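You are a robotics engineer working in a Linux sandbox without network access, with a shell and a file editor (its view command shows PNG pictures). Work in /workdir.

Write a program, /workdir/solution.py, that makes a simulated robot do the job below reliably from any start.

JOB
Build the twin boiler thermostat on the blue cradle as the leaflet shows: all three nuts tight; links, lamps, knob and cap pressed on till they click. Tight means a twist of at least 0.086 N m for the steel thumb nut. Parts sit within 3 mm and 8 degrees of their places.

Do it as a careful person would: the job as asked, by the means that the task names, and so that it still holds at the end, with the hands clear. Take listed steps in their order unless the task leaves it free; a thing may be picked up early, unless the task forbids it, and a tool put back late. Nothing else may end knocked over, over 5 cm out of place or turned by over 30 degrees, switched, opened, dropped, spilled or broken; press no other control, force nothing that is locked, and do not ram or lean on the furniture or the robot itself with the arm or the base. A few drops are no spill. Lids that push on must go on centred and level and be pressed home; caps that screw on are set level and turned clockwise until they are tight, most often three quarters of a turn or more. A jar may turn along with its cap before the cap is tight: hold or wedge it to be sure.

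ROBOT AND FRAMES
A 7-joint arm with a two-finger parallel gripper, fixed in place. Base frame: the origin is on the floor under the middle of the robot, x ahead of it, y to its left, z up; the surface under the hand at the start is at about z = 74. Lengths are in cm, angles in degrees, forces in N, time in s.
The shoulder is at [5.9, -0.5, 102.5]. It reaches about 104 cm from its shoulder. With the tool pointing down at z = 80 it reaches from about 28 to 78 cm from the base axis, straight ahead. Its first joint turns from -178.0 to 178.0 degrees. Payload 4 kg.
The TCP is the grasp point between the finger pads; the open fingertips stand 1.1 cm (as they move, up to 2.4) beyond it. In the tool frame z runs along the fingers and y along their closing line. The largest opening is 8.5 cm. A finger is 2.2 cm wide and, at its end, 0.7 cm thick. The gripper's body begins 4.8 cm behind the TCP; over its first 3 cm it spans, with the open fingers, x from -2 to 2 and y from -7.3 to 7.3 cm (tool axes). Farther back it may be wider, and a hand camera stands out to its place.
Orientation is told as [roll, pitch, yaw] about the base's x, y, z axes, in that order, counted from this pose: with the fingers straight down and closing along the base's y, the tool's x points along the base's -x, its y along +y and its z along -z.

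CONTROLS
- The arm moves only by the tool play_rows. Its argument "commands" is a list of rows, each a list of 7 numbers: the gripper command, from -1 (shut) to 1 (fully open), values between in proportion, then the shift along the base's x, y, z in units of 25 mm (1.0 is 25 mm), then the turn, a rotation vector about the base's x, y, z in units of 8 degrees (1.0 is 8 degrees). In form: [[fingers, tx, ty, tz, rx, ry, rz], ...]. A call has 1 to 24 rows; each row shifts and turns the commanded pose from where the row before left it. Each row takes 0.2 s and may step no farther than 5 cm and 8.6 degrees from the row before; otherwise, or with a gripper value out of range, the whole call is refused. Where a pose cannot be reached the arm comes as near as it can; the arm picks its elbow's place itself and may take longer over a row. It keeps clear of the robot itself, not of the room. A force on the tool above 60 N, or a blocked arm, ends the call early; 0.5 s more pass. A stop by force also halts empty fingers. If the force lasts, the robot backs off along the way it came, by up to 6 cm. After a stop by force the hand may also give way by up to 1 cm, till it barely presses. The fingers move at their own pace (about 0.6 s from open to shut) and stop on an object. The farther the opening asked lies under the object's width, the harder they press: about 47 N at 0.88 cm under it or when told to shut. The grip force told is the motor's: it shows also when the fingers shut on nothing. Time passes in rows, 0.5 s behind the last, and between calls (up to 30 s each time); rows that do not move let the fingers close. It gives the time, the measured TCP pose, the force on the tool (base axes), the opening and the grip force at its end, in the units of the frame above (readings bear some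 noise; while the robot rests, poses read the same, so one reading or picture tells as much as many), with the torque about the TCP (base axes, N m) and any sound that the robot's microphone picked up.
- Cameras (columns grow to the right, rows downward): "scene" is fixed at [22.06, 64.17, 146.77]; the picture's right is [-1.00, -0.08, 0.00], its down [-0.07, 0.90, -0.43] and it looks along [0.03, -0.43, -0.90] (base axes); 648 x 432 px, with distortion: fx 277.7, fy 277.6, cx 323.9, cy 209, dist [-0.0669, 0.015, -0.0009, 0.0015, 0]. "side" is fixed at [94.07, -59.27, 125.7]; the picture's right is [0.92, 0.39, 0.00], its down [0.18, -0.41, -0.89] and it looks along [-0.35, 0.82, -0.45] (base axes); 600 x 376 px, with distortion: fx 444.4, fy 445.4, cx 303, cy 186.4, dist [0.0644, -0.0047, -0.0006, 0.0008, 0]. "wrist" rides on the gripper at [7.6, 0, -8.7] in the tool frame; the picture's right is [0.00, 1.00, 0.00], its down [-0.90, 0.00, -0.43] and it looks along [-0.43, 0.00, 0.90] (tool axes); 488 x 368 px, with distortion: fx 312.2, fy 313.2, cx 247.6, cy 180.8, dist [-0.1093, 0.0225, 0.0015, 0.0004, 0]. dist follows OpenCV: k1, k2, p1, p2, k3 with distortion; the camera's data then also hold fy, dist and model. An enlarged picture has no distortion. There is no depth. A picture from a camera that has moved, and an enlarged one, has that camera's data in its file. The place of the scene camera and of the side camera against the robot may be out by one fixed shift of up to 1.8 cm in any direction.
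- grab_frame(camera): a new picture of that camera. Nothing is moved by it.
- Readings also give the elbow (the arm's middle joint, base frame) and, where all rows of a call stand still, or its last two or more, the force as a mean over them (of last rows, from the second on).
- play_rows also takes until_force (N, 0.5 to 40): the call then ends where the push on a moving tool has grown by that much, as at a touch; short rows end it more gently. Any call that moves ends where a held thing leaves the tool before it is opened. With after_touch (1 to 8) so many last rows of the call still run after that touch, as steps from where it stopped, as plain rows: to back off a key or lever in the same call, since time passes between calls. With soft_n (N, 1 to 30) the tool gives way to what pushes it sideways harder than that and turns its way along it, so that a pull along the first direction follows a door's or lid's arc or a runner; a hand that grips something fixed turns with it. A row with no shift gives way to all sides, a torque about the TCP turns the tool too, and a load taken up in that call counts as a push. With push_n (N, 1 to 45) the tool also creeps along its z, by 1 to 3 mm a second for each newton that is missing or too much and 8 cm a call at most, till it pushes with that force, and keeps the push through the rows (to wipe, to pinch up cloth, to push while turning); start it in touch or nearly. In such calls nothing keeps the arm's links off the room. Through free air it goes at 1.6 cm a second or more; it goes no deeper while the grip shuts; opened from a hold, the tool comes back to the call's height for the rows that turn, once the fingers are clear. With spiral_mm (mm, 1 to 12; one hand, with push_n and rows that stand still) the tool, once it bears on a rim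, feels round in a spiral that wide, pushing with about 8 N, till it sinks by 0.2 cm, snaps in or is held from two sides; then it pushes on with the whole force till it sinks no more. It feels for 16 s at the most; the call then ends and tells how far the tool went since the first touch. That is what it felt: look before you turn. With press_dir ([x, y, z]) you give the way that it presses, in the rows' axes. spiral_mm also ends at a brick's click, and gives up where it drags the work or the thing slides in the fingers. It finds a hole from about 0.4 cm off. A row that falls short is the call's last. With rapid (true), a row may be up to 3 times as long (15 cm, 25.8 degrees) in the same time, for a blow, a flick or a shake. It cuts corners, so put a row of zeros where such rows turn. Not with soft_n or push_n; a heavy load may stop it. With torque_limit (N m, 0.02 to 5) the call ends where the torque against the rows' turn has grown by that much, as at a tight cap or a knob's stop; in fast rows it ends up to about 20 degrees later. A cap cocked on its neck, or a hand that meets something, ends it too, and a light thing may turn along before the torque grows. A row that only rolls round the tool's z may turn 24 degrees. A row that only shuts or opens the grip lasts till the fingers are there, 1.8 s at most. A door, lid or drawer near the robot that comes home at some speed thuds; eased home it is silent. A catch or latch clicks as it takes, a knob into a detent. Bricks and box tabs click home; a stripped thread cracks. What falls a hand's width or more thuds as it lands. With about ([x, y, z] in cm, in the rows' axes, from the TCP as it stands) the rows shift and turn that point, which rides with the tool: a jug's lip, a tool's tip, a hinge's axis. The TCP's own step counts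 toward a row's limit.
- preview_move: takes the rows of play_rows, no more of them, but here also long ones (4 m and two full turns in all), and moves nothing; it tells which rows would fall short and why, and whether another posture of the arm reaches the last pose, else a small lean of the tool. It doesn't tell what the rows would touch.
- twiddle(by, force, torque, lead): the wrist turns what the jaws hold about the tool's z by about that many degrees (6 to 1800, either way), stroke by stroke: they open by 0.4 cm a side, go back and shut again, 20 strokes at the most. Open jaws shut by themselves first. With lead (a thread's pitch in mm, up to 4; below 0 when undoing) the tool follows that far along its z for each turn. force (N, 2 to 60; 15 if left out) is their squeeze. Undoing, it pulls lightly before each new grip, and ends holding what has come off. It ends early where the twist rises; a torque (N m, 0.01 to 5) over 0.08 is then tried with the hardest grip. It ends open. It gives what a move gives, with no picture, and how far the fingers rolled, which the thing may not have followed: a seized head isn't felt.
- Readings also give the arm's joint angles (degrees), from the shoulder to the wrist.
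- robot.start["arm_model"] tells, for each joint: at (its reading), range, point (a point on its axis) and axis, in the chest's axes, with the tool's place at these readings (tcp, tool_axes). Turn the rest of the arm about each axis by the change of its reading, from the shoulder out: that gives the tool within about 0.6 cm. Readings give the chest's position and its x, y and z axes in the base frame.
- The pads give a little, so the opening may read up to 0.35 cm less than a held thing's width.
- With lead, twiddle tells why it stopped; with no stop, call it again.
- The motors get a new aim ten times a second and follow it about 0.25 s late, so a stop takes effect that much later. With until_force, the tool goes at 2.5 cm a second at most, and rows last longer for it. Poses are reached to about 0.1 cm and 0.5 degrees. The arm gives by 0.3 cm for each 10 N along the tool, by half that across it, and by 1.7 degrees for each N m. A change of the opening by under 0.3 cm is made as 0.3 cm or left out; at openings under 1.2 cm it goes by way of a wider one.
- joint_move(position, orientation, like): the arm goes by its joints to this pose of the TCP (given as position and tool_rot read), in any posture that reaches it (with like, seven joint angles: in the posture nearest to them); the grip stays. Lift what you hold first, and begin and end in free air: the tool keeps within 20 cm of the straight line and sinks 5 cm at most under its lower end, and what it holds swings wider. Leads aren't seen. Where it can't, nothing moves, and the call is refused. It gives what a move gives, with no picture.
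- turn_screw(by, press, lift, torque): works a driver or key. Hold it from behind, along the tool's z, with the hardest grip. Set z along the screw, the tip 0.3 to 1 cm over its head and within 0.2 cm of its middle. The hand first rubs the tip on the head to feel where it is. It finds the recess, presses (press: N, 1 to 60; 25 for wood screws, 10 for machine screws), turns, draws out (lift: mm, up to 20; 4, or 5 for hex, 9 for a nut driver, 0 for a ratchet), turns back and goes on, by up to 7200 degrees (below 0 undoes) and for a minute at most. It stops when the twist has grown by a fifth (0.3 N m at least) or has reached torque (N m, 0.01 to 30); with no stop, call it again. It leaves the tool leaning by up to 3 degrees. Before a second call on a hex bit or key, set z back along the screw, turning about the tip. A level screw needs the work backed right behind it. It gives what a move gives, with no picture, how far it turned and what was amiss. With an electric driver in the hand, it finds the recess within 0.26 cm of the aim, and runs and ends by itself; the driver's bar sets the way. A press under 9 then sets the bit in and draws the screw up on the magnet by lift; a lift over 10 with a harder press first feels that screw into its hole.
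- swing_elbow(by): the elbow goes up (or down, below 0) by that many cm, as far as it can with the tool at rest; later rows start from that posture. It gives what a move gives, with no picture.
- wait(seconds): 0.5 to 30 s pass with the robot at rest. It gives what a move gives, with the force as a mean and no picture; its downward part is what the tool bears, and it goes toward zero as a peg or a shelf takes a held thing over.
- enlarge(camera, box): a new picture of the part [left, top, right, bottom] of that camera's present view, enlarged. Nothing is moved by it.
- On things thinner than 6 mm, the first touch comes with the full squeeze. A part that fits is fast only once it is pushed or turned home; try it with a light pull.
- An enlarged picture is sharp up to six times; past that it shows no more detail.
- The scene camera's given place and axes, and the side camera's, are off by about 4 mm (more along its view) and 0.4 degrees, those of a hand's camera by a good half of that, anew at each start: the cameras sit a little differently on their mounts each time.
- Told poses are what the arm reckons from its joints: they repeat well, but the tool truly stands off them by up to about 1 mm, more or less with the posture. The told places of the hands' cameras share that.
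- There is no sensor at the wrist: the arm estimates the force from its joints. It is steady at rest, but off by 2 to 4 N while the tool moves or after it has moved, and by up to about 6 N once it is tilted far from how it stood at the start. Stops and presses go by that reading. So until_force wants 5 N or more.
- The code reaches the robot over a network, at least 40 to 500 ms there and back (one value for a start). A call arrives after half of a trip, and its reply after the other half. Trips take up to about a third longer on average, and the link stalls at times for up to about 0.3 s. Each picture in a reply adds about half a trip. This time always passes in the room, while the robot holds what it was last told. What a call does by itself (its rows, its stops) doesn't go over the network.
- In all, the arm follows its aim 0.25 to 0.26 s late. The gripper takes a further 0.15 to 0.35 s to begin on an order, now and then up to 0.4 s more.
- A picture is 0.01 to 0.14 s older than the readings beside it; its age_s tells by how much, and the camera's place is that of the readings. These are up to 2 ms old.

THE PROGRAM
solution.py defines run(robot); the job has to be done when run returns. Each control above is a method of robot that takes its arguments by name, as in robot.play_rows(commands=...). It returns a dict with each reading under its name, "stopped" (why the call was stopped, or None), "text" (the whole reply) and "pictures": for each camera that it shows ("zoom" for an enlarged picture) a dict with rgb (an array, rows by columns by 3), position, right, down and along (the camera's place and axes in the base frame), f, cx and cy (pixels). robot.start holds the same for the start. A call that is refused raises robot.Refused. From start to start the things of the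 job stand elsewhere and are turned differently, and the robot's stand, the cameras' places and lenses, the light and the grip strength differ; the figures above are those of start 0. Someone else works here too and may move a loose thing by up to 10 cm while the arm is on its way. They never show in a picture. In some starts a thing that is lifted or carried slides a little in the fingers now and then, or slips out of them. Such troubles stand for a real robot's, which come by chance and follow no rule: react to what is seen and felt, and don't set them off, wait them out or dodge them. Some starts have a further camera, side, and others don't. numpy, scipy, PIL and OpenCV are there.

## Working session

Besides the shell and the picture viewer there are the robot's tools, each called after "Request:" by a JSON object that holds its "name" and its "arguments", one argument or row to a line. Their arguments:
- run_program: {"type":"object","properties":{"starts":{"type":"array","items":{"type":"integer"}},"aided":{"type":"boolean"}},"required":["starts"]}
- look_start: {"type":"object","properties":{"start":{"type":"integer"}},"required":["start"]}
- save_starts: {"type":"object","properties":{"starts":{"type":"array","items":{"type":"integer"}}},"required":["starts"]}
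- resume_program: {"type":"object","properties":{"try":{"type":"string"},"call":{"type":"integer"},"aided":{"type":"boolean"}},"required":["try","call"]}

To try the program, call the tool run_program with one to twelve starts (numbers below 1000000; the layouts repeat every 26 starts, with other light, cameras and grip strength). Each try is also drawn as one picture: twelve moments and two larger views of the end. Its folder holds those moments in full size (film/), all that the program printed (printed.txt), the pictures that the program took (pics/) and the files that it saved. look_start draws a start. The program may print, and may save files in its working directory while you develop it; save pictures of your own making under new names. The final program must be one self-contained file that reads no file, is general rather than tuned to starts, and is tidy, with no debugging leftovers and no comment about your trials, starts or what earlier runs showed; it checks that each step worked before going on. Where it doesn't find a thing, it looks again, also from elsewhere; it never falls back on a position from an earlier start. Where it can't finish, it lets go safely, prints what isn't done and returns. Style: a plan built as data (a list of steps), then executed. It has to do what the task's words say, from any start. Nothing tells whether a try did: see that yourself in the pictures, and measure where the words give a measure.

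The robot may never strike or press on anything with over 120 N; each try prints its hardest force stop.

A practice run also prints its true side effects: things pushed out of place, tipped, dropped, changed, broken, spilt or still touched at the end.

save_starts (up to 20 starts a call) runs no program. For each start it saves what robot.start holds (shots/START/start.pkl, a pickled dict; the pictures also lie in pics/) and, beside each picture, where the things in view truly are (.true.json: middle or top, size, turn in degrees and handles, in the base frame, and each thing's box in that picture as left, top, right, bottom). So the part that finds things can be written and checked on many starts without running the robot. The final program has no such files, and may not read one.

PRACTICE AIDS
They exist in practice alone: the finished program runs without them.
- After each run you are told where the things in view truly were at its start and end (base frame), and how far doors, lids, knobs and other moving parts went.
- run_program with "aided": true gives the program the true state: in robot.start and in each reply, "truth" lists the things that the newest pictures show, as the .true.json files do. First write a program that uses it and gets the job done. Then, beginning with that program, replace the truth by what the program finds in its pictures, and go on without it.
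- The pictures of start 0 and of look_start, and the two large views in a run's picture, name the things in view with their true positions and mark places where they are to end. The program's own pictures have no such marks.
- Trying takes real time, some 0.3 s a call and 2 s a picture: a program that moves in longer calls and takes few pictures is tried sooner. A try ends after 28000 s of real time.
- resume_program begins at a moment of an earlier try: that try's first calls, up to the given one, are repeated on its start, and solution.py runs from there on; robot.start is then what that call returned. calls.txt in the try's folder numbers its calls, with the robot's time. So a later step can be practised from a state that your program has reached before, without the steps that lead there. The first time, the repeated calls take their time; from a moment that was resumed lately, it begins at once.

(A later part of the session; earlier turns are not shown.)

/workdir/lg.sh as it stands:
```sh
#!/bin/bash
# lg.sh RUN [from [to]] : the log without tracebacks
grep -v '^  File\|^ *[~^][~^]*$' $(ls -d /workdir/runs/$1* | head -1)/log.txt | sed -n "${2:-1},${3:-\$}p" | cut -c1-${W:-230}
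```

Request:
{"name": "run_program", "arguments": {
  "starts": [30,31,32,33]
}}

```text
start 30: the program ran to its end; ended at 3082 s after 1103 calls; force stops 0; side effects: none; picture: runs/034_start30/film.png
truly, at the start (base frame, cm): back plate middle [24.5, 53.8, 77.7], turned -49.0 degrees; brass immersion sleeve middle [64.3, 51.2, 77.0], turned 117.0 degrees; brass immersion sleeve middle [49.5, 48.1, 77.8], turned 33.0 degrees; control thermostat middle [18.0, 72.2, 75.7], turned -22.0 degrees; safety limiter middle [42.5, 43.4, 76.1], turned -79.0 degrees; clamp bar middle [26.2, 65.8, 74.4], turned -72.0 degrees; terminal block middle [65.1, 29.2, 75.7], turned -45.0 degrees; cable gland middle [72.8, 21.7, 75.4], turned -45.0 degrees; terminal block middle [68.7, 25.7, 75.7], turned -45.0 degrees; cable gland middle [76.7, 17.8, 75.4], turned -45.0 degrees; housing hood middle [74.3, 37.1, 76.8], turned 146.0 degrees; link plug middle [60.6, 24.6, 75.1], turned -45.0 degrees; link plug middle [64.1, 21.0, 75.1], turned -45.0 degrees; steel thumb nut middle [58.3, 20.2, 74.9], turned -45.0 degrees; steel thumb nut middle [62.3, 16.3, 74.9], turned -45.0 degrees; steel thumb nut middle [66.2, 12.4, 74.9], turned -45.0 degrees
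truly, at the end (base frame, cm): back plate middle [52.3, 45.3, 83.9], turned -45.0 degrees; brass immersion sleeve middle [50.3, 47.5, 79.0], turned -165.0 degrees; brass immersion sleeve middle [54.4, 43.4, 79.0], turned -165.0 degrees; control thermostat middle [50.4, 47.5, 82.6], turned 135.0 degrees; safety limiter middle [54.4, 43.4, 82.5], turned -45.0 degrees; clamp bar middle [52.3, 45.4, 85.1], turned -45.0 degrees; terminal block middle [47.1, 50.6, 82.5], turned -45.0 degrees; cable gland middle [45.4, 52.4, 82.2], turned 133.0 degrees; terminal block middle [57.6, 40.0, 82.5], turned -45.0 degrees; cable gland middle [59.3, 38.3, 82.2], turned -45.0 degrees; housing hood middle [79.3, 41.7, 76.9], turned 180.0 degrees; link plug middle [47.1, 50.6, 83.8], turned -45.0 degrees; link plug middle [57.6, 40.0, 83.8], turned -45.0 degrees; steel thumb nut middle [52.3, 45.3, 86.0], turned 104.0 degrees; steel thumb nut middle [62.8, 17.5, 74.9], turned -47.0 degrees; steel thumb nut middle [66.5, 13.5, 74.9], turned -47.0 degrees
back plate: the sleeve does not go into its place
DROP hood
hood: the hood slipped out of the fingers
hood: no way is found to take the hood
hood: no way is found to take the hood
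hood: no way is found to take the hood
hood: no way is found to take the hood
hood: no way is found to take the hood
hood: no way is found to take the hood
hood: the hood cannot be taken where it lies
hood: no way is found to take the hood
hood: no way is found to take the hood
hood: the hood cannot be taken where it lies
hood: the hood cannot be taken where it lies
Not done: hood, left nut, right nut, green lamp, red lamp, knob, reset cap
real 3916 s, calls 1103

start 31: the program ran to its end; ended at 3830 s after 2064 calls; force stops 0; side effects: none; picture: runs/034_start31/film.png
truly, at the start (base frame, cm): back plate middle [17.1, 59.4, 77.7], turned -44.0 degrees; brass immersion sleeve middle [34.5, 69.7, 75.1], turned -51.0 degrees; brass immersion sleeve middle [23.6, 63.4, 77.0], turned -90.0 degrees; control thermostat middle [36.6, 43.3, 76.1], turned -85.0 degrees; safety limiter middle [49.2, 79.0, 75.7], turned -86.0 degrees; clamp bar middle [32.7, 81.8, 74.4], turned -174.0 degrees; terminal block middle [62.9, 24.0, 75.7], turned -36.0 degrees; cable gland middle [71.6, 17.6, 75.4], turned -36.0 degrees; terminal block middle [67.0, 21.0, 75.7], turned -36.0 degrees; cable gland middle [76.0, 14.4, 75.4], turned -36.0 degrees; housing hood middle [56.1, 49.4, 76.8], turned 118.0 degrees; link plug middle [59.1, 18.8, 75.1], turned -36.0 degrees; link plug middle [63.1, 15.8, 75.1], turned -36.0 degrees; steel thumb nut middle [57.5, 14.1, 74.9], turned -36.0 degrees; steel thumb nut middle [61.9, 10.8, 74.9], turned -36.0 degrees; steel thumb nut middle [66.4, 7.6, 74.9], turned -36.0 degrees
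truly, at the end (base frame, cm): back plate middle [51.8, 42.3, 77.7], turned -128.0 degrees; brass immersion sleeve middle [49.8, 47.6, 77.8], turned 52.0 degrees; brass immersion sleeve middle [46.2, 43.0, 77.7], turned -128.0 degrees; control thermostat middle [52.5, 45.3, 77.7], turned 52.0 degrees; safety limiter middle [48.9, 40.8, 77.7], turned 52.0 degrees; clamp bar middle [52.7, 41.5, 77.8], turned -128.0 degrees; terminal block middle [56.6, 48.6, 76.9], turned 63.0 degrees; cable gland middle [56.7, 51.1, 77.7], turned 52.0 degrees; terminal block middle [46.4, 36.8, 76.9], turned -131.0 degrees; cable gland middle [44.3, 35.5, 77.6], turned -129.0 degrees; housing hood middle [51.9, 42.3, 77.7], turned -128.0 degrees; link plug middle [57.8, 48.0, 76.9], turned -117.0 degrees; link plug middle [47.3, 36.0, 76.9], turned -131.0 degrees; steel thumb nut middle [53.4, 41.0, 77.7], turned 52.0 degrees; steel thumb nut middle [58.0, 44.6, 77.8], turned 52.0 degrees; steel thumb nut middle [50.9, 35.7, 77.7], turned -128.0 degrees
DROP right nut
right nut: the nut slipped out of the fingers
right nut: the nut seems to be upside down
right nut: the nut could not be turned the right way
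DROP green lamp
green lamp: the green lamp slipped out of the fingers
the green lamp is not where it was
DROP green lamp
green lamp: the green lamp slipped out of the fingers
the arm did not arrive (out of reach)
green lamp: the arm did not arrive (out of reach)
green lamp: the arm did not arrive (out of reach)
green lamp: the arm did not arrive (out of reach)
green lamp: the arm did not arrive (out of reach)
green lamp: the arm did not arrive (out of reach)
green lamp: the arm did not arrive (out of reach)
green lamp: the arm did not arrive (out of reach)
green lamp: the arm did not arrive (out of reach)
green lamp: the arm did not arrive (out of reach)
green lamp: the arm did not arrive (out of reach)
SKIP green lamp
DROP red lamp
red lamp: the red lamp slipped out of the fingers
DROP red lamp
red lamp: the red lamp slipped out of the fingers
the arm did not arrive (out of reach)
red lamp: the red lamp is not where it was
red lamp: the red lamp does not sit in its place
the red lamp is not where it was
red lamp: the red lamp is not to be seen
red lamp: the red lamp is not to be seen
red lamp: the red lamp is not to be seen
red lamp: the red lamp is not to be seen
red lamp: the red lamp is not to be seen
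red lamp: the red lamp is not to be seen
red lamp: the red lamp is not to be seen
red lamp: the red lamp is not to be seen
SKIP red lamp
DROP knob
knob: the knob slipped out of the fingers
DROP knob
knob: the knob slipped out of the fingers
knob: the knob does not sit in its place
knob: the knob is not to be seen
knob: the knob is not to be seen
knob: the knob is not to be seen
knob: the knob is not to be seen
knob: the knob is not to be seen
knob: the knob is not to be seen
knob: the knob is not to be seen
knob: the knob is not to be seen
knob: the knob is not to be seen
SKIP knob
reset cap: the cap does not sit in its place
reset cap: the cap is not to be seen
reset cap: the cap is not to be seen
reset cap: the cap cannot be taken where it lies
reset cap: the cap cannot be taken where it lies
reset cap: the cap is not where it was
reset cap: the cap is not to be seen
reset cap: the cap is not to be seen
reset cap: the cap is not to be seen
reset cap: the cap is not to be seen
reset cap: the cap is not to be seen
reset cap: the cap cannot be taken where it lies
SKIP reset cap
real 4539 s, calls 2064

start 32: the program ran to its end; ended at 3656 s after 990 calls; force stops 0; side effects: none; picture: runs/034_start32/film.png
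truly, at the start (base frame, cm): back plate middle [24.0, 37.5, 77.7], turned 154.0 degrees; brass immersion sleeve middle [37.7, 22.7, 77.0], turned 114.0 degrees; brass immersion sleeve middle [16.7, 53.7, 77.0], turned -160.0 degrees; control thermostat middle [59.5, 33.4, 75.7], turned -88.0 degrees; safety limiter middle [28.5, 21.6, 76.1], turned 8.0 degrees; clamp bar middle [37.0, 63.9, 74.4], turned -103.0 degrees; terminal block middle [65.1, 4.8, 75.7], turned -51.0 degrees; cable gland middle [71.9, -3.5, 75.4], turned -51.0 degrees; terminal block middle [68.3, 0.9, 75.7], turned -51.0 degrees; cable gland middle [75.4, -7.7, 75.4], turned -51.0 degrees; housing hood middle [85.7, 10.3, 76.8], turned -154.0 degrees; link plug middle [60.1, 0.7, 75.1], turned -51.0 degrees; link plug middle [63.3, -3.2, 75.1], turned -51.0 degrees; steel thumb nut middle [57.4, -3.4, 74.9], turned -51.0 degrees; steel thumb nut middle [60.9, -7.7, 74.9], turned -51.0 degrees; steel thumb nut middle [64.4, -12.0, 74.9], turned -51.0 degrees
truly, at the end (base frame, cm): 
DROP hood
hood: the hood slipped out of the fingers
DROP hood
hood: the hood slipped out of the fingers
hood: no way is found to take the hood
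hood: no way is found to take the hood
hood: no way is found to take the hood
hood: no way is found to take the hood
hood: no way is found to take the hood
hood: no way is found to take the hood
hood: no way is found to take the hood
hood: no way is found to take the hood
hood: the hood cannot be taken where it lies
hood: the hood cannot be taken where it lies
Not done: hood, left nut, right nut, green lamp, red lamp, knob, reset cap
real 4821 s, calls 990

start 33: the program ran to its end; ended at 3810 s after 2370 calls; force stops 0; side effects: none; picture: runs/034_start33/film.png
truly, at the start (base frame, cm): back plate middle [20.1, 56.7, 77.7], turned 30.0 degrees; brass immersion sleeve middle [52.2, 57.6, 77.0], turned 104.0 degrees; brass immersion sleeve middle [39.0, 37.1, 77.0], turned 62.0 degrees; control thermostat middle [22.3, 51.2, 76.1], turned 43.0 degrees; safety limiter middle [55.7, 37.2, 76.5], turned 53.0 degrees; clamp bar middle [57.6, 52.5, 74.4], turned 146.0 degrees; terminal block middle [61.9, 22.6, 75.7], turned -47.0 degrees; cable gland middle [69.1, 14.8, 75.4], turned -47.0 degrees; terminal block middle [65.3, 19.0, 75.7], turned -47.0 degrees; cable gland middle [72.9, 10.7, 75.4], turned -47.0 degrees; housing hood middle [75.0, 31.7, 76.8], turned -18.0 degrees; link plug middle [57.1, 18.2, 75.1], turned -47.0 degrees; link plug middle [60.5, 14.5, 75.1], turned -47.0 degrees; steel thumb nut middle [54.7, 13.9, 74.9], turned -47.0 degrees; steel thumb nut middle [58.4, 9.9, 74.9], turned -47.0 degrees; steel thumb nut middle [62.1, 5.8, 74.9], turned -47.0 degrees
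truly, at the end (base frame, cm): back plate middle [52.3, 38.2, 83.9], turned 135.0 degrees; brass immersion sleeve middle [54.3, 36.2, 79.0], turned 15.0 degrees; brass immersion sleeve middle [50.3, 40.4, 79.0], turned 135.0 degrees; control thermostat middle [50.3, 40.4, 82.6], turned -45.0 degrees; safety limiter middle [54.4, 36.2, 82.5], turned -45.0 degrees; clamp bar middle [52.3, 38.3, 85.1], turned -46.0 degrees; terminal block middle [46.9, 43.5, 82.5], turned -45.0 degrees; cable gland middle [45.3, 45.2, 82.2], turned 135.0 degrees; terminal block middle [57.6, 32.9, 82.5], turned 135.0 degrees; cable gland middle [59.3, 31.2, 82.2], turned -46.0 degrees; housing hood middle [52.3, 38.3, 84.0], turned -45.0 degrees; link plug middle [46.9, 43.5, 83.8], turned -44.0 degrees; link plug middle [57.6, 32.9, 83.8], turned -45.0 degrees; steel thumb nut middle [52.3, 38.2, 86.0], turned 98.0 degrees; steel thumb nut middle [36.7, 28.3, 74.5], turned -138.0 degrees; steel thumb nut middle [48.3, 42.3, 87.3], turned 39.0 degrees
middle nut: the nut does not sit in its place
middle nut: the nut seems to be upside down
DROP hood
hood: the hood slipped out of the fingers
DROP hood
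hood: the hood slipped out of the fingers
the nut is not where it was
DROP left nut
left nut: the nut slipped out of the fingers
DROP left nut
left nut: the nut slipped out of the fingers
right nut: the nut is not to be seen
right nut: the nut is not to be seen
right nut: the nut is not to be seen
right nut: the nut is not to be seen
right nut: the nut is not to be seen
right nut: the nut is not to be seen
right nut: the nut is not to be seen
right nut: the nut is not to be seen
right nut: the nut is not to be seen
right nut: the nut is not to be seen
right nut: the nut is not to be seen
right nut: the nut is not to be seen
SKIP right nut
DROP green lamp
green lamp: the green lamp slipped out of the fingers
the green lamp is not where it was
green lamp: the green lamp is not where it was
DROP green lamp
green lamp: the green lamp slipped out of the fingers
DROP red lamp
red lamp: the red lamp slipped out of the fingers
DROP red lamp
red lamp: the red lamp slipped out of the fingers
red lamp: the red lamp is not where it was
red lamp: the red lamp is not where it was
DROP knob
knob: the knob slipped out of the fingers
DROP knob
knob: the knob slipped out of the fingers
knob: the knob does not go into its place
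knob: the knob does not go into its place
knob: the knob does not go into its place
knob: the knob does not go into its place
knob: the knob does not go into its place
knob: the knob does not go into its place
DROP reset cap
reset cap: the cap slipped out of the fingers
DROP reset cap
reset cap: the cap slipped out of the fingers
the cap is not where it was
the cap is not where it was
reset cap: the cap is not to be seen
the cap is not where it was
reset cap: the cap is not to be seen
the cap is not where it was
reset cap: the cap is not to be seen
reset cap: the cap is not to be seen
the cap is not where it was
the cap is not where it was
reset cap: the cap is not to be seen
reset cap: the cap is not to be seen
reset cap: the cap is not to be seen
the cap is not where it was
reset cap: the cap is not to be seen
the cap is not where it was
reset cap: the cap is not to be seen
reset cap: the cap is not to be seen
SKIP reset cap
real 6015 s, calls 2370
```

View /workdir/runs/034_start31/film.png

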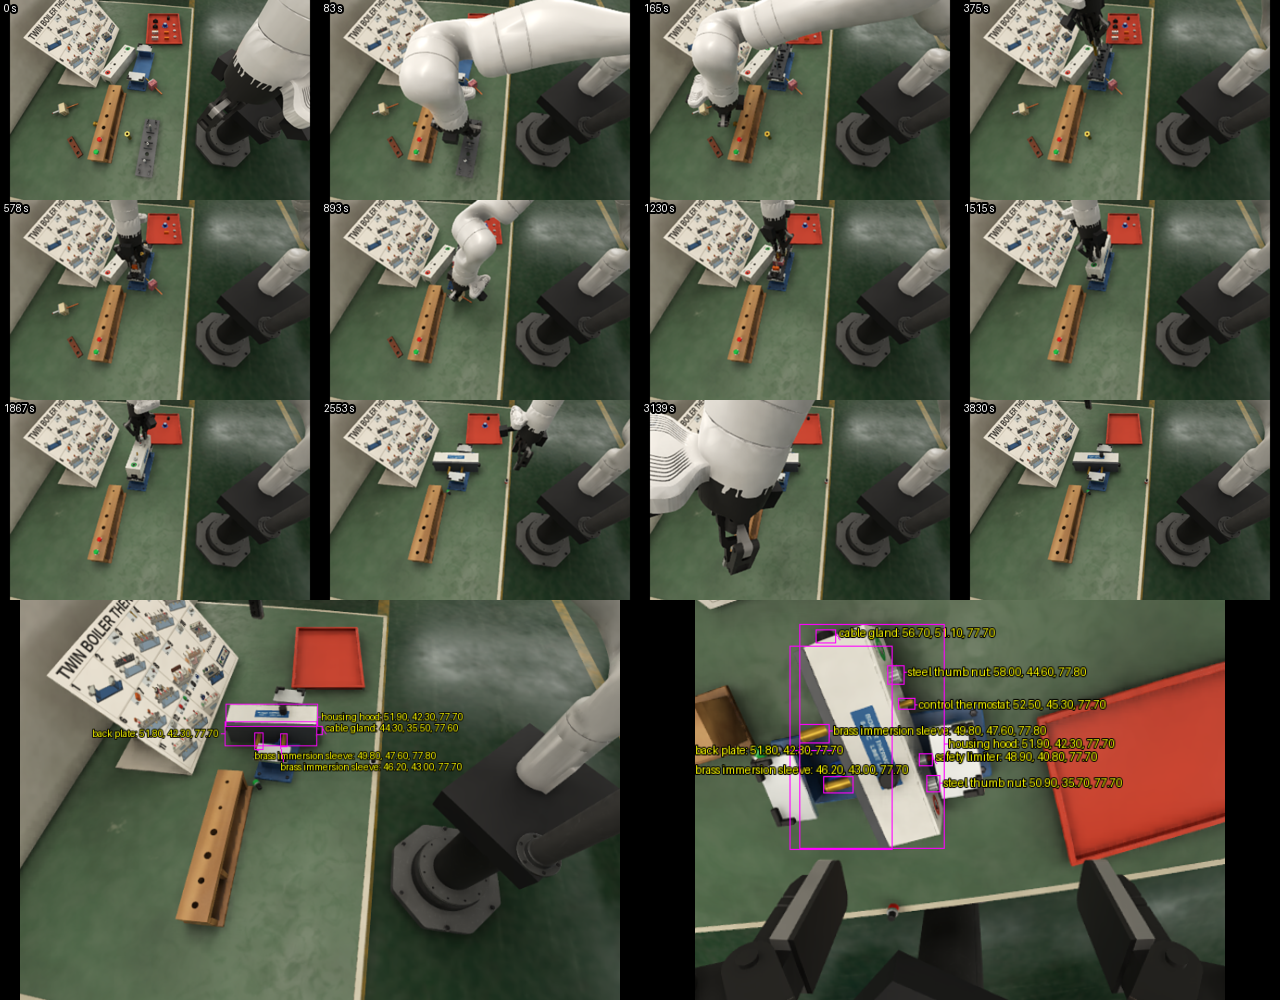

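```bash
cd /workdir && grep -n "STATE\|DROP\|SKIP" runs/034_start31/log.txt | tail -22; grep -n "force\|blocked\|thud\|heard" runs/034_start31/log.txt | grep -v until_force | cut -c1-260 | tail -30
```

```text
705:STATE 11 call 465
774:STATE 12 call 510
844:STATE 13 call 562
858:DROP 0 30 [56.16 48.62 82.14]
911:STATE 14 call 604
973:STATE 15 call 655
986:DROP 3 17 [66.22  7.51 90.13]
1029:DROP 32 35 [28.53 50.98 83.23]
1230:STATE 16 call 855
1243:DROP 2 18 [23.65 73.9  93.37]
1296:DROP 14 18 [41.33 51.3  92.54]
1465:SKIP green lamp
1466:STATE 17 call 992
1479:DROP 0 19 [26.89 71.22 86.91]
1524:DROP 10 19 [48.04 50.06 92.35]
1766:SKIP red lamp
1767:STATE 18 call 1368
1780:DROP 2 19 [69.04 12.14 87.  ]
1822:DROP 0 19 [69.11 11.92 81.47]
2007:SKIP knob
2008:STATE 19 call 1748
2251:SKIP reset cap
411:#269 play 1  t588 [43.43, 47.11, 85.45] e [ 0.    0.01 -0.14] F [-6.2, -6.2, 38.4] w 2.6 55.5 j3 29 heard: snap
449:#296 play 1  t629 [54.16, 36.43, 85.76] e [-0.03 -0.06  0.17] F [-6.6, -4.7, 30.0] w 2.6 50.5 j3 -9 heard: snap
593:#403 play 24  t860 [24.11, 56.03, 81.05] e [-0.07 -0.05 -2.93] F [2.1, 1.1, 1.4] w 3.33 0.0 j3 13 heard: thud stopped in row 24: the held thing left the tool; the commanded pose is now the measured one
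624:#420 play 24  t903 [34.44, 50.67, 88.74] e [-6.69  1.48 -9.48] F [-0.2, 1.5, 1.5] w 3.33 0.0 j3 -10 heard: thud stopped in row 5: the held thing left the tool; the commanded pose is now the measured one
831:#550 twid 0 {'by': 40.0, 'force': 15, 'torque': 0.12, 'lead': 0.8} t1230 [48.72, 41.65, 88.15] e [ 0.   -0.04  0.02] F [-0.6, 0.2, 0.1] w 2.45 0.1 j3 14 fingers rolled: 40.0 strokes: 1
836:#555 twid 0 {'by': 40.0, 'force': 15, 'torque': 0.12, 'lead': 0.8} t1250 [48.77, 41.63, 88.18] e [-0.03 -0.02  0.01] F [-1.3, 1.1, -0.5] w 2.45 0.2 j3 14 fingers rolled: 40.0 strokes: 1
841:#560 twid 0 {'by': 40.0, 'force': 15, 'torque': 0.12, 'lead': 0.8} t1275 [48.77, 41.65, 88.1] e [-0.04 -0.03  0.06] F [0.2, -0.9, -1.2] w 2.45 0.1 j3 8 fingers rolled: 2.0 strokes: 2 stopped: the twist at the wrist rose to the torque asked for
960:#643 twid 0 {'by': 40.0, 'force': 15, 'torque': 0.12, 'lead': 0.8} t1493 [44.73, 45.68, 89.54] e [ 0.01  0.04 -0.01] F [-0.3, 0.1, 0.5] w 2.45 0.2 j3 -8 fingers rolled: 40.0 strokes: 1
965:#648 twid 0 {'by': 40.0, 'force': 15, 'torque': 0.12, 'lead': 0.8} t1512 [44.71, 45.72, 89.57] e [ 0.05  0.   -0.03] F [0.4, 0.6, 1.1] w 2.45 0.1 j3 -2 fingers rolled: 40.0 strokes: 1
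970:#653 twid 0 {'by': 40.0, 'force': 15, 'torque': 0.12, 'lead': 0.8} t1538 [44.74, 45.79, 89.52] e [ 0.03 -0.05  0.01] F [0.0, 0.5, 0.3] w 2.45 0.1 j3 -2 fingers rolled: 22.0 strokes: 2 stopped: the twist at the wrist rose to the torque asked for
987:#663 play 2  t1556 [66.26, 7.5, 90.12] e [-0.02  0.05  0.  ] F [-0.8, 0.7, -0.9] w 3.08 0.1 j3 -15 heard: thud
1217:#843 twid 0 {'by': 40.0, 'force': 15, 'torque': 0.12, 'lead': 0.8} t1949 [52.74, 37.8, 89.49] e [-0.05 -0.01  0.04] F [-0.7, 1.0, -0.5] w 2.45 0.0 j3 -29 fingers rolled: 40.0 strokes: 1
1222:#848 twid 0 {'by': 40.0, 'force': 15, 'torque': 0.12, 'lead': 0.8} t1969 [52.69, 37.78, 89.49] e [-0.02 -0.01  0.03] F [-1.1, 0.7, -0.7] w 2.45 0.0 j3 -27 fingers rolled: 40.0 strokes: 1
1227:#853 twid 0 {'by': 40.0, 'force': 15, 'torque': 0.12, 'lead': 0.8} t1994 [52.71, 37.82, 89.49] e [-0.05 -0.02 -0.02] F [1.9, -0.2, -0.7] w 2.35 0.0 j3 -32 fingers rolled: 14.0 strokes: 2 stopped: the twist at the wrist rose to the torque asked for
1244:#863 play 2  t2011 [23.65, 73.88, 93.43] e [ 0.02  0.   -0.07] F [-0.4, 0.6, -0.2] w 3.05 0.1 j3 -14 heard: thud
1297:#917 play 2  t2095 [41.32, 51.31, 92.46] e [0.02 0.   0.05] F [-1.8, 0.2, 0.8] w 3.05 0.1 j3 -33 heard: thud
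1525:#1048 play 2  t2363 [48.08, 50.05, 92.4] e [ 0.01  0.01 -0.05] F [-0.3, 0.9, 0.9] w 3.0 0.0 j3 -36 heard: thud
1781:#1376 play 2  t2822 [69.13, 12.11, 86.95] e [-0.04  0.01  0.05] F [-0.8, 0.9, -0.2] w 3.88 0.0 j3 -60 heard: thud
```

```bash
cd /workdir && W=210 ./lg.sh 034_start31 1294 1370 | sed 's/^ *//; s/ e \[[^]]*\]//'
```

```text
> bring (2495s)
#916 play 15  t2094 [41.33, 51.3, 92.54] F [-1.7, -0.2, 0.5] w 1.48 46.1 j3 -33 
DROP 14 18 [41.33 51.3  92.54]
#917 play 2  t2095 [41.32, 51.31, 92.46] F [-1.8, 0.2, 0.8] w 3.05 0.1 j3 -33 heard: thud
#918 play 2  t2097 [41.32, 51.31, 92.46] F [-1.7, 0.2, 0.8] w 0.68 0.1 j3 -33 
#919 play 4  t2098 [43.14, 47.22, 91.99] F [0.3, 0.9, 0.3] w 0.68 0.0 j3 -37 
! bring the green lamp slipped out of the fingers
! carry the green lamp slipped out of the fingers
! do the green lamp slipped out of the fingers
> do green lamp (2502s)
> look_round (2502s)
#920 play 14  t2102 [40.05, 43.24, 100.75] F [0.1, 0.8, 0.6] w 0.68 0.0 j3 -15 
#921 play 2  t2104 [40.06, 43.23, 100.76] F [0.1, 0.8, 0.6] w 8.53 0.0 j3 -15 
find green lamp (True,) [0.74, 0.52, 0.33] [40.76 53.61 74.77] [ 1.    0.   -0.01]
stock: dropped [] missing []
> examine green lamp (2510s)
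#925 play 7  t2108 [38.64, 50.37, 88.51] F [1.4, 0.2, 1.0] w 8.53 0.1 j3 -13 
find green lamp (True,) [0.78, 0.78, 0.77] [40.86 53.52 74.75] [ 1.  0. -0.]
#927 play 8  t2112 [41.37, 53.4, 87.55] F [2.7, -4.2, 14.3] w 8.65 4.5 j3 -13 
#928 play 5  t2114 [40.91, 53.62, 101.11] F [-0.4, -0.4, -1.9] w 8.53 0.0 j3 -13 
#929 join 0 {'position': [46.22196929847892, 40.27100848423653, 106.81778140163978], 'orientation': [0.0, 25.391442259434257, -135.0], 'like': [np.float64(45.04552067498177), 30, 0, 90, np.float64(-0.0253149067
! examine the arm did not arrive (out of reach)
> carry green lamp (2520s)
> take green lamp (2520s)
> examine green lamp (2520s)
#930 play 10  t2121 [38.72, 50.39, 88.58] F [-0.1, 0.2, 1.6] w 8.53 0.1 j3 -11 
find green lamp (True,) [0.77, 0.77, 0.76] [40.83 53.55 74.82] [ 1.   -0.   -0.01]
#932 play 9  t2125 [41.23, 53.46, 87.57] F [1.8, -3.5, 11.6] w 8.65 6.3 j3 -11 
f281 green lamp q0.78 s0.72 v1.00 [-0.04 -0.06 -0.07 -0.26  3.23 -0.48]
f282 green lamp q0.78 s0.72 v1.00 [-0.04 -0.06 -0.07 -0.26  3.23 -0.48]
f283 green lamp q0.78 s0.72 v1.00 [ 0.04 -0.13 -0.01 -0.16  3.57 -0.01]
f284 green lamp q0.78 s0.72 v1.00 [ 0.04 -0.13 -0.01 -0.16  3.57 -0.01]
> make_room green lamp (2528s)
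> drag green lamp (2528s)
#934 play 20  t2147 [39.91, 53.66, 81.99] F [1.3, 2.2, 1.3] w 2.95 0.1 j3 28 
f285 green lamp q0.75 s0.67 v1.00 [ 0.13  0.1  -0.02  0.02  1.01  0.14]
f286 green lamp q0.75 s0.66 v1.00 [0.01 0.   0.   0.   0.   0.15]
#936 play 2  t2150 [39.93, 53.66, 82.0] F [1.3, 2.5, 1.1] w 0.0 50.3 j3 28 
#937 play 4  t2151 [40.39, 53.55, 78.96] F [1.5, 3.0, 0.5] w 0.0 50.4 j3 28 
#938 play 11 {'until_force': 7} t2154 [40.4, 53.62, 78.07] F [0.9, 1.6, 2.7] w 0.0 50.5 j3 29 stopped in row 8: TOUCH
#939 play 2 {'push_n': 8, 'press_dir': [0, 0, -1]} t2155 [40.4, 53.65, 78.05] F [0.4, 1.3, 6.5] w 0.0 53.0 j3 29 
#940 play 10 {'push_n': 8, 'press_dir': [0, 0, -1]} t2158 [35.75, 52.77, 76.52] F [5.2, 0.5, 8.0] w 0.0 50.4 j3 31 
#941 play 1  t2158 [35.49, 52.61, 79.07] F [-0.4, 1.4, 1.4] w 0.0 49.8 j3 31 
> examine green lamp (2631s)
#942 play 22  t2164 [38.79, 50.34, 88.47] F [-1.4, 0.4, 1.6] w 0.0 50.6 j3 -14 
#943 play 2  t2166 [38.35, 50.72, 88.45] F [-4.0, 5.9, -0.4] w 8.47 0.0 j3 -14 
find green lamp (True,) [0.76, 0.76, 0.47] [40.91 53.48 74.79] [1.   0.   0.01]
#945 play 8  t2169 [41.54, 53.36, 88.21] F [2.1, -6.4, 20.8] w 8.65 5.6 j3 -14 
#946 play 4  t2171 [40.91, 53.67, 100.32] F [-1.0, 0.4, -0.8] w 8.53 0.1 j3 -14 
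#947 join 0 {'position': [46.22196929847892, 40.27100848423653, 106.81778140163978], 'orientation': [0.0, 25.391442259434257, -135.0], 'like': [np.float64(45.04552067498177), 30, 0, 90, np.float64(-0.0253149067
! examine the arm did not arrive (out of reach)
! take the arm did not arrive (out of reach)
! carry the arm did not arrive (out of reach)
! do the arm did not arrive (out of reach)
> do green lamp (2654s)
> carry green lamp (2654s)
> take green lamp (2654s)
> examine green lamp (2654s)
#948 play 10  t2177 [38.97, 50.32, 88.75] F [0.8, -0.7, 7.3] w 8.53 2.2 j3 -11 
find green lamp (True,) [0.8, 0.8, 0.79] [40.91 53.47 74.8 ] [ 1.    0.   -0.01]
#950 play 9  t2181 [41.48, 53.38, 88.17] F [1.6, -8.8, 24.7] w 8.6 3.8 j3 -11 
#951 play 4  t2182 [40.79, 53.68, 100.34] F [0.0, -0.5, 0.0] w 8.53 0.0 j3 -12 
#952 join 0 {'position': [46.22196929847892, 40.27100848423653, 106.81778140163978], 'orientation': [0.0, 25.391442259434257, -135.0], 'like': [np.float64(45.04552067498177), 30, 0, 90, np.float64(-0.0253149067
! examine the arm did not arrive (out of reach)
! take the arm did not arrive (out of reach)
! carry the arm did not arrive (out of reach)
! do the arm did not arrive (out of reach)
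> do green lamp (2673s)
> carry green lamp (2673s)
> take green lamp (2673s)
> examine green lamp (2673s)
#953 play 10  t2188 [38.9, 50.25, 88.76] F [0.0, -1.1, 7.3] w 8.53 2.0 j3 -11 
find green lamp (True,) [0.79, 0.79, 0.79] [40.91 53.48 74.85] [ 1.    0.   -0.01]
#955 play 9  t2192 [41.42, 53.34, 88.2] F [0.9, -10.0, 23.0] w 8.65 5.3 j3 -11 
#956 play 4  t2193 [40.79, 53.67, 100.38] F [0.1, 0.9, -0.4] w 8.53 0.1 j3 -12 
#957 join 0 {'position': [46.22196929847892, 40.27100848423653, 106.81778140163978], 'orientation': [0.0, 25.391442259434257, -135.0], 'like': [np.float64(45.04552067498177), 30, 0, 90, np.float64(-0.0253149067
! examine the arm did not arrive (out of reach)
```

```bash
cd /workdir && cat src/d_arm.py
```

```text
# ---------------------------------------------------------------------------------------------
# The arm
# ---------------------------------------------------------------------------------------------
UPPER_ARM, FOREARM, HAND = 42.08, 31.44, 30.95
SHOULDER = np.array([6.0, 0.0, 102.5])
DOWN = turn(Y, 180)
OPEN = 8.5
STILL = np.zeros(6)


class Trouble(Exception):
    """Something did not go as it should; the step may be tried again."""


def camera_pose(picture):
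    axes = np.array([picture["right"], picture["down"], picture["along"]]).T
    return pose(Rotation.from_matrix(axes).as_matrix(), picture["position"])


def tool_pose(reply):
    return pose(Rotation.from_euler("xyz", reply["tool_rot"], degrees=True).as_matrix(), reply["position"]) @ DOWN


def posture(T):
    """The arm's posture, with the elbow straight above, for one tool pose or for many.

    It gives the wrist's distance from the shoulder, the forearm's heading and pitch, and the
    three angles of the wrist.
    """
    x, y, z = np.moveaxis(T[..., :3, 3] - HAND * T[..., :3, 2] - SHOULDER, -1, 0)
    pan, span = np.arctan2(y, x), np.sqrt(x * x + y * y + z * z)
    bend = np.arccos(np.clip((span ** 2 + FOREARM ** 2 - UPPER_ARM ** 2) / (2 * span * FOREARM), -1, 1))
    pitch = np.arctan2(np.hypot(x, y), z) + bend
    outward = np.cos(pan)[..., None] * T[..., 0, :3] + np.sin(pan)[..., None] * T[..., 1, :3]
    side = np.cos(pan)[..., None] * T[..., 1, :3] - np.sin(pan)[..., None] * T[..., 0, :3]
    under = np.cos(pitch)[..., None] * outward - np.sin(pitch)[..., None] * T[..., 2, :3]
    along = np.sin(pitch)[..., None] * outward + np.cos(pitch)[..., None] * T[..., 2, :3]
    angles = [pan, pitch, np.arctan2(side[..., 2], under[..., 2]), np.arccos(np.clip(along[..., 2], -1, 1)),
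              np.arctan2(-along[..., 1], along[..., 0])]
    return span, np.degrees(np.stack(angles, -1))


def orientation(angles):
    pan, pitch, roll, bend, spin = angles
    return (turn(Z, pan) @ turn(Y, pitch) @ turn(Z, roll) @ turn(Y, bend) @ turn(Z, spin + 180))[:3, :3]


def strain(T):
    """Zero for easy postures, rising toward the arm's limits, and infinite beyond them."""
    span, angles = posture(T)
    roll, bend, spin = np.moveaxis(np.abs(angles[..., 2:]), -1, 0)
    nearness = np.stack([(span - 69) / 4.1, (36 - span) / 6, (roll - 60) / 60, (30 - bend) / 20,
                         (bend - 100) / 12, (spin - 135) / 30, (angles[..., 0] - 90) / 20]).clip(0)
    return np.where(nearness.max(0) > 1, np.inf, (nearness ** 2).sum(0))


def supple(T, slack):
    """Whether the wrist's joints keep off their ends, but for that many degrees."""
    _, bend, spin = np.abs(posture(T)[1][2:])
    return bend < 112 + slack and spin < 165 + slack


class Arm:
    """Moves the tool along poses, and keeps the last readings."""

    def __init__(self, robot):
        self.robot, self.reply = robot, robot.start
        self.aim, self.opening, self.clicked = self.tool, OPEN, False

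    @property
    def tool(self):
        return tool_pose(self.reply)

    @property
    def width(self):
        return self.reply["width"]

    @property
    def wound_up(self):
        """Whether the arm is far from the posture for which the moves are planned."""
        _, lift, roll = self.reply["joint angles"][:3]
        return lift < -10 or abs(roll) > 70

    def call(self, control, **arguments):
        self.reply = getattr(self.robot, control)(**arguments)
        sounds = " ".join(line for line in self.reply["text"].splitlines() if line.startswith("heard"))
        self.clicked |= "snap" in sounds or "click" in sounds
        return self.reply

    def play(self, rows, openings=None, **options):
        """Plays rows of (shift, rotation vector), and tells why they were stopped, if they were."""
        fingers = np.clip(2 * np.array(openings or [self.opening] * len(rows)) / OPEN - 1, -1, 1)
        commands = np.c_[fingers, np.array(rows) / [2.5, 2.5, 2.5, 8, 8, 8]].tolist()
        for first in range(0, len(commands), 24):
            if self.call("play_rows", commands=commands[first:first + 24], **options)["stopped"]:
                self.aim = self.tool
                break
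        return self.reply["stopped"]

    def follow(self, poses, stride=3.5, **options):
        rows = []
        for T in poses:
            leg = np.r_[T[:3, 3] - self.aim[:3, 3], turn_between(self.aim, T)]
            count = int(max(norm(leg[:3]) / stride, norm(leg[3:]) / 8)) + 1
            rows += [leg / count] * count
            self.aim = T
        stopped = self.play(rows, **options)
        if not options:
            # The aim follows the readings, but for a share of what friction in the joints explains.
            lack, twist = self.aim[:3, 3] - self.tool[:3, 3], turn_between(self.tool, self.aim)
            self.aim = moved(spun(self.tool, twist * 0.3 / max(norm(twist), 0.45), self.tool[:3, 3]),
                             lack * 0.06 / max(norm(lack), 0.09))
        return stopped

    def grip(self, opening):
        opening = float(np.clip(opening, 0, OPEN))
        if opening != self.opening:
            self.opening = opening
            self.play([STILL] * 2)

    def unwind(self, T):
        """Goes to a pose by the joints, in the posture that has the elbow on top."""
        pan, _, roll, bend, _ = posture(T)[1]
        angles = Rotation.from_matrix((T @ DOWN)[:3, :3]).as_euler("xyz", degrees=True).tolist()
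        try:
            self.call("joint_move", position=T[:3, 3].tolist(), orientation=angles,
                      like=[pan, 30, 0, 90, roll, bend, wrap(angles[2] + 180 - pan)])
        except self.robot.Refused:
            pass
        self.aim = self.tool

    def ease_off(self):
        """Rises till the hand bears on nothing, but does not pull at what has clicked home."""
        risen = False
        for _ in range(10):
            height, push = self.tool[2, 3], self.reply["wrist_force"][2]
            if push < 5 and (risen or self.clicked):
                break
            self.play([np.r_[0, 0, max(0.028 * push, 0.08), 0, 0, 0]])
            risen = self.tool[2, 3] > height + 0.03
        self.aim = self.tool

    def feel_in(self, width):
        """Feels round for the hole under a held thing and pushes it in; tells if the hole was felt."""
        self.play([STILL] * 3, push_n=12, spiral_mm=10 * width, press_dir=[0, 0, -1])
        guided = "two sides" in self.reply["text"]
        self.ease_off()
        return guided

    def drag(self, motions):
        """Comes down on what is just below, takes it through level motions under a light push, and tells its motion."""
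        push, start = dict(push_n=8, press_dir=[0, 0, -1]), self.tool
        if self.follow([moved(self.aim, -2 * Z)], 0.2, until_force=7):
            self.play([STILL] * 2, **push)
            start = self.tool
            self.follow([M @ self.aim for M in motions], 0.7, **push)
        self.aim = end = self.tool
        self.follow([moved(end, 3 * Z)])
        return end @ inv(start) if end[2, 3] > start[2, 3] - 0.6 else np.eye(4)

    def shove(self, tool, motion):
        """Goes to a pose behind a thing, pushes it as far as it goes lightly, draws back, and tells its motion."""
        self.follow([tool], 0.5, until_force=9)
        start = self.aim
        self.follow([motion @ start], 0.5, until_force=12)
        end = self.aim
        self.follow([moved(end, -0.3 * unit(motion[:3, 3])) @ shift(z=-back) for back in (0, 5)], 1.5)
        return end @ inv(start)

    def push_home(self, depth, force):
        """Comes down by about that depth and pushes straight and ever harder, up to that force, till it clicks."""
        floor = self.tool[2, 3] - depth - 0.5
        self.follow([moved(self.aim, (floor - self.aim[2, 3]) * Z)], 0.2, until_force=10)
        for _ in range(14):
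            *side, push = self.reply["wrist_force"]
            relief = 0.015 * unit(side) * max(norm(side) - 4, 0)
            if (self.clicked or push > force or self.tool[2, 3] < floor
                    or self.play([np.r_[relief, -min(0.03 * (force + 5 - push), 0.45), 0, 0, 0]])):
                break
        self.ease_off()

    def spin(self, width, sweep, strokes):
        """Turns a nut clockwise with so light a grip that the pads slip once it is tight."""
        roll = np.r_[0, 0, 0, 0, 0, sweep / 5]
        self.opening = width + 0.7
        self.play(([STILL] + [-roll] * 5 + [STILL] + [roll] * 5) * strokes,
                  ([width - 0.3] * 6 + [self.opening] * 6) * strokes)

    def tighten(self, sweep, torque, pitch):
        """Turns a nut on by a short stroke, and tells if the twist has reached that torque."""
        self.call("twiddle", by=sweep, force=15, torque=torque, lead=10 * pitch)
        self.aim = self.tool
        return "rose to the torque" in self.reply["text"]


class Eye:
    """The camera on the hand."""

    def __init__(self, arm):
        self.arm, self.lens = arm, arm.robot.start["pictures"]["wrist"]
        self.mount = inv(arm.tool) @ camera_pose(self.lens)
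        self.error, self.cast = np.eye(4), np.zeros(2)

    def shoot(self, box=(0, 0, 1, 1)):
        """A picture of a part of the view, given in shares of its width and height."""
        box = np.round(np.tile(self.lens["rgb"].shape[1::-1], 2) * box).astype(int)
        picture = self.arm.robot.enlarge(camera="wrist", box=box.tolist())["pictures"]["zoom"]
        return picture, self.arm.tool, self.arm.width

    def develop(self, shot, hold=None):
        picture, tool, width = shot
        cover = [(hand_shape(round(width, 1), with_wrist=False), tool)]
        cover += [(hold.thing.shape, tool @ inv(hold.grip))] if hold else []
        return Sight(picture, camera_pose(picture) @ self.error, cover, self.cast)

    def calibrate(self, shots):
        self.error = camera_error([(picture, tool) for picture, tool, _ in shots[:4]])
        self.cast = colour_cast(np.concatenate([picture["rgb"] for picture, _, _ in shots]))

    def look_at(self, shape, T, hold=None, margin=1.0):
        """An enlarged picture of a shape."""
        seen = apply(inv(self.arm.tool @ self.mount @ self.error) @ T, shape.points)
        flat = seen[:, :2] / seen[:, 2:].clip(2)
        flat = flat / (1 + 0.1 * (flat ** 2).sum(1, keepdims=True).clip(0, 1))
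        size = np.array(self.lens["rgb"].shape[1::-1])
        shares = ((self.lens["f"] * flat + [self.lens["cx"], self.lens["cy"]]) / size).clip(0, 1)
        half = np.clip((np.ptp(shares, axis=0) / 2 + margin * self.lens["f"] / seen[:, 2].mean() / size).max(), 0.12, 0.5)
        centre = ((shares.min(0) + shares.max(0)) / 2).clip(half, 1 - half)
        return self.develop(self.shoot(np.r_[centre - half, centre + half]), hold)

    def viewpoint(self, bearing, radius, height, lean):
        """The tool pose that has the camera there, leaning outward from straight down."""
        R = turn(Z, bearing + 180) @ turn(Y, angle(self.mount[:3, 2], Z) + lean) @ DOWN
        camera = apply(turn(Z, bearing), [radius, 0, 0]) + [*SHOULDER[:2], height]
        return moved(R, camera - apply(R, self.mount[:3, 3]))
```

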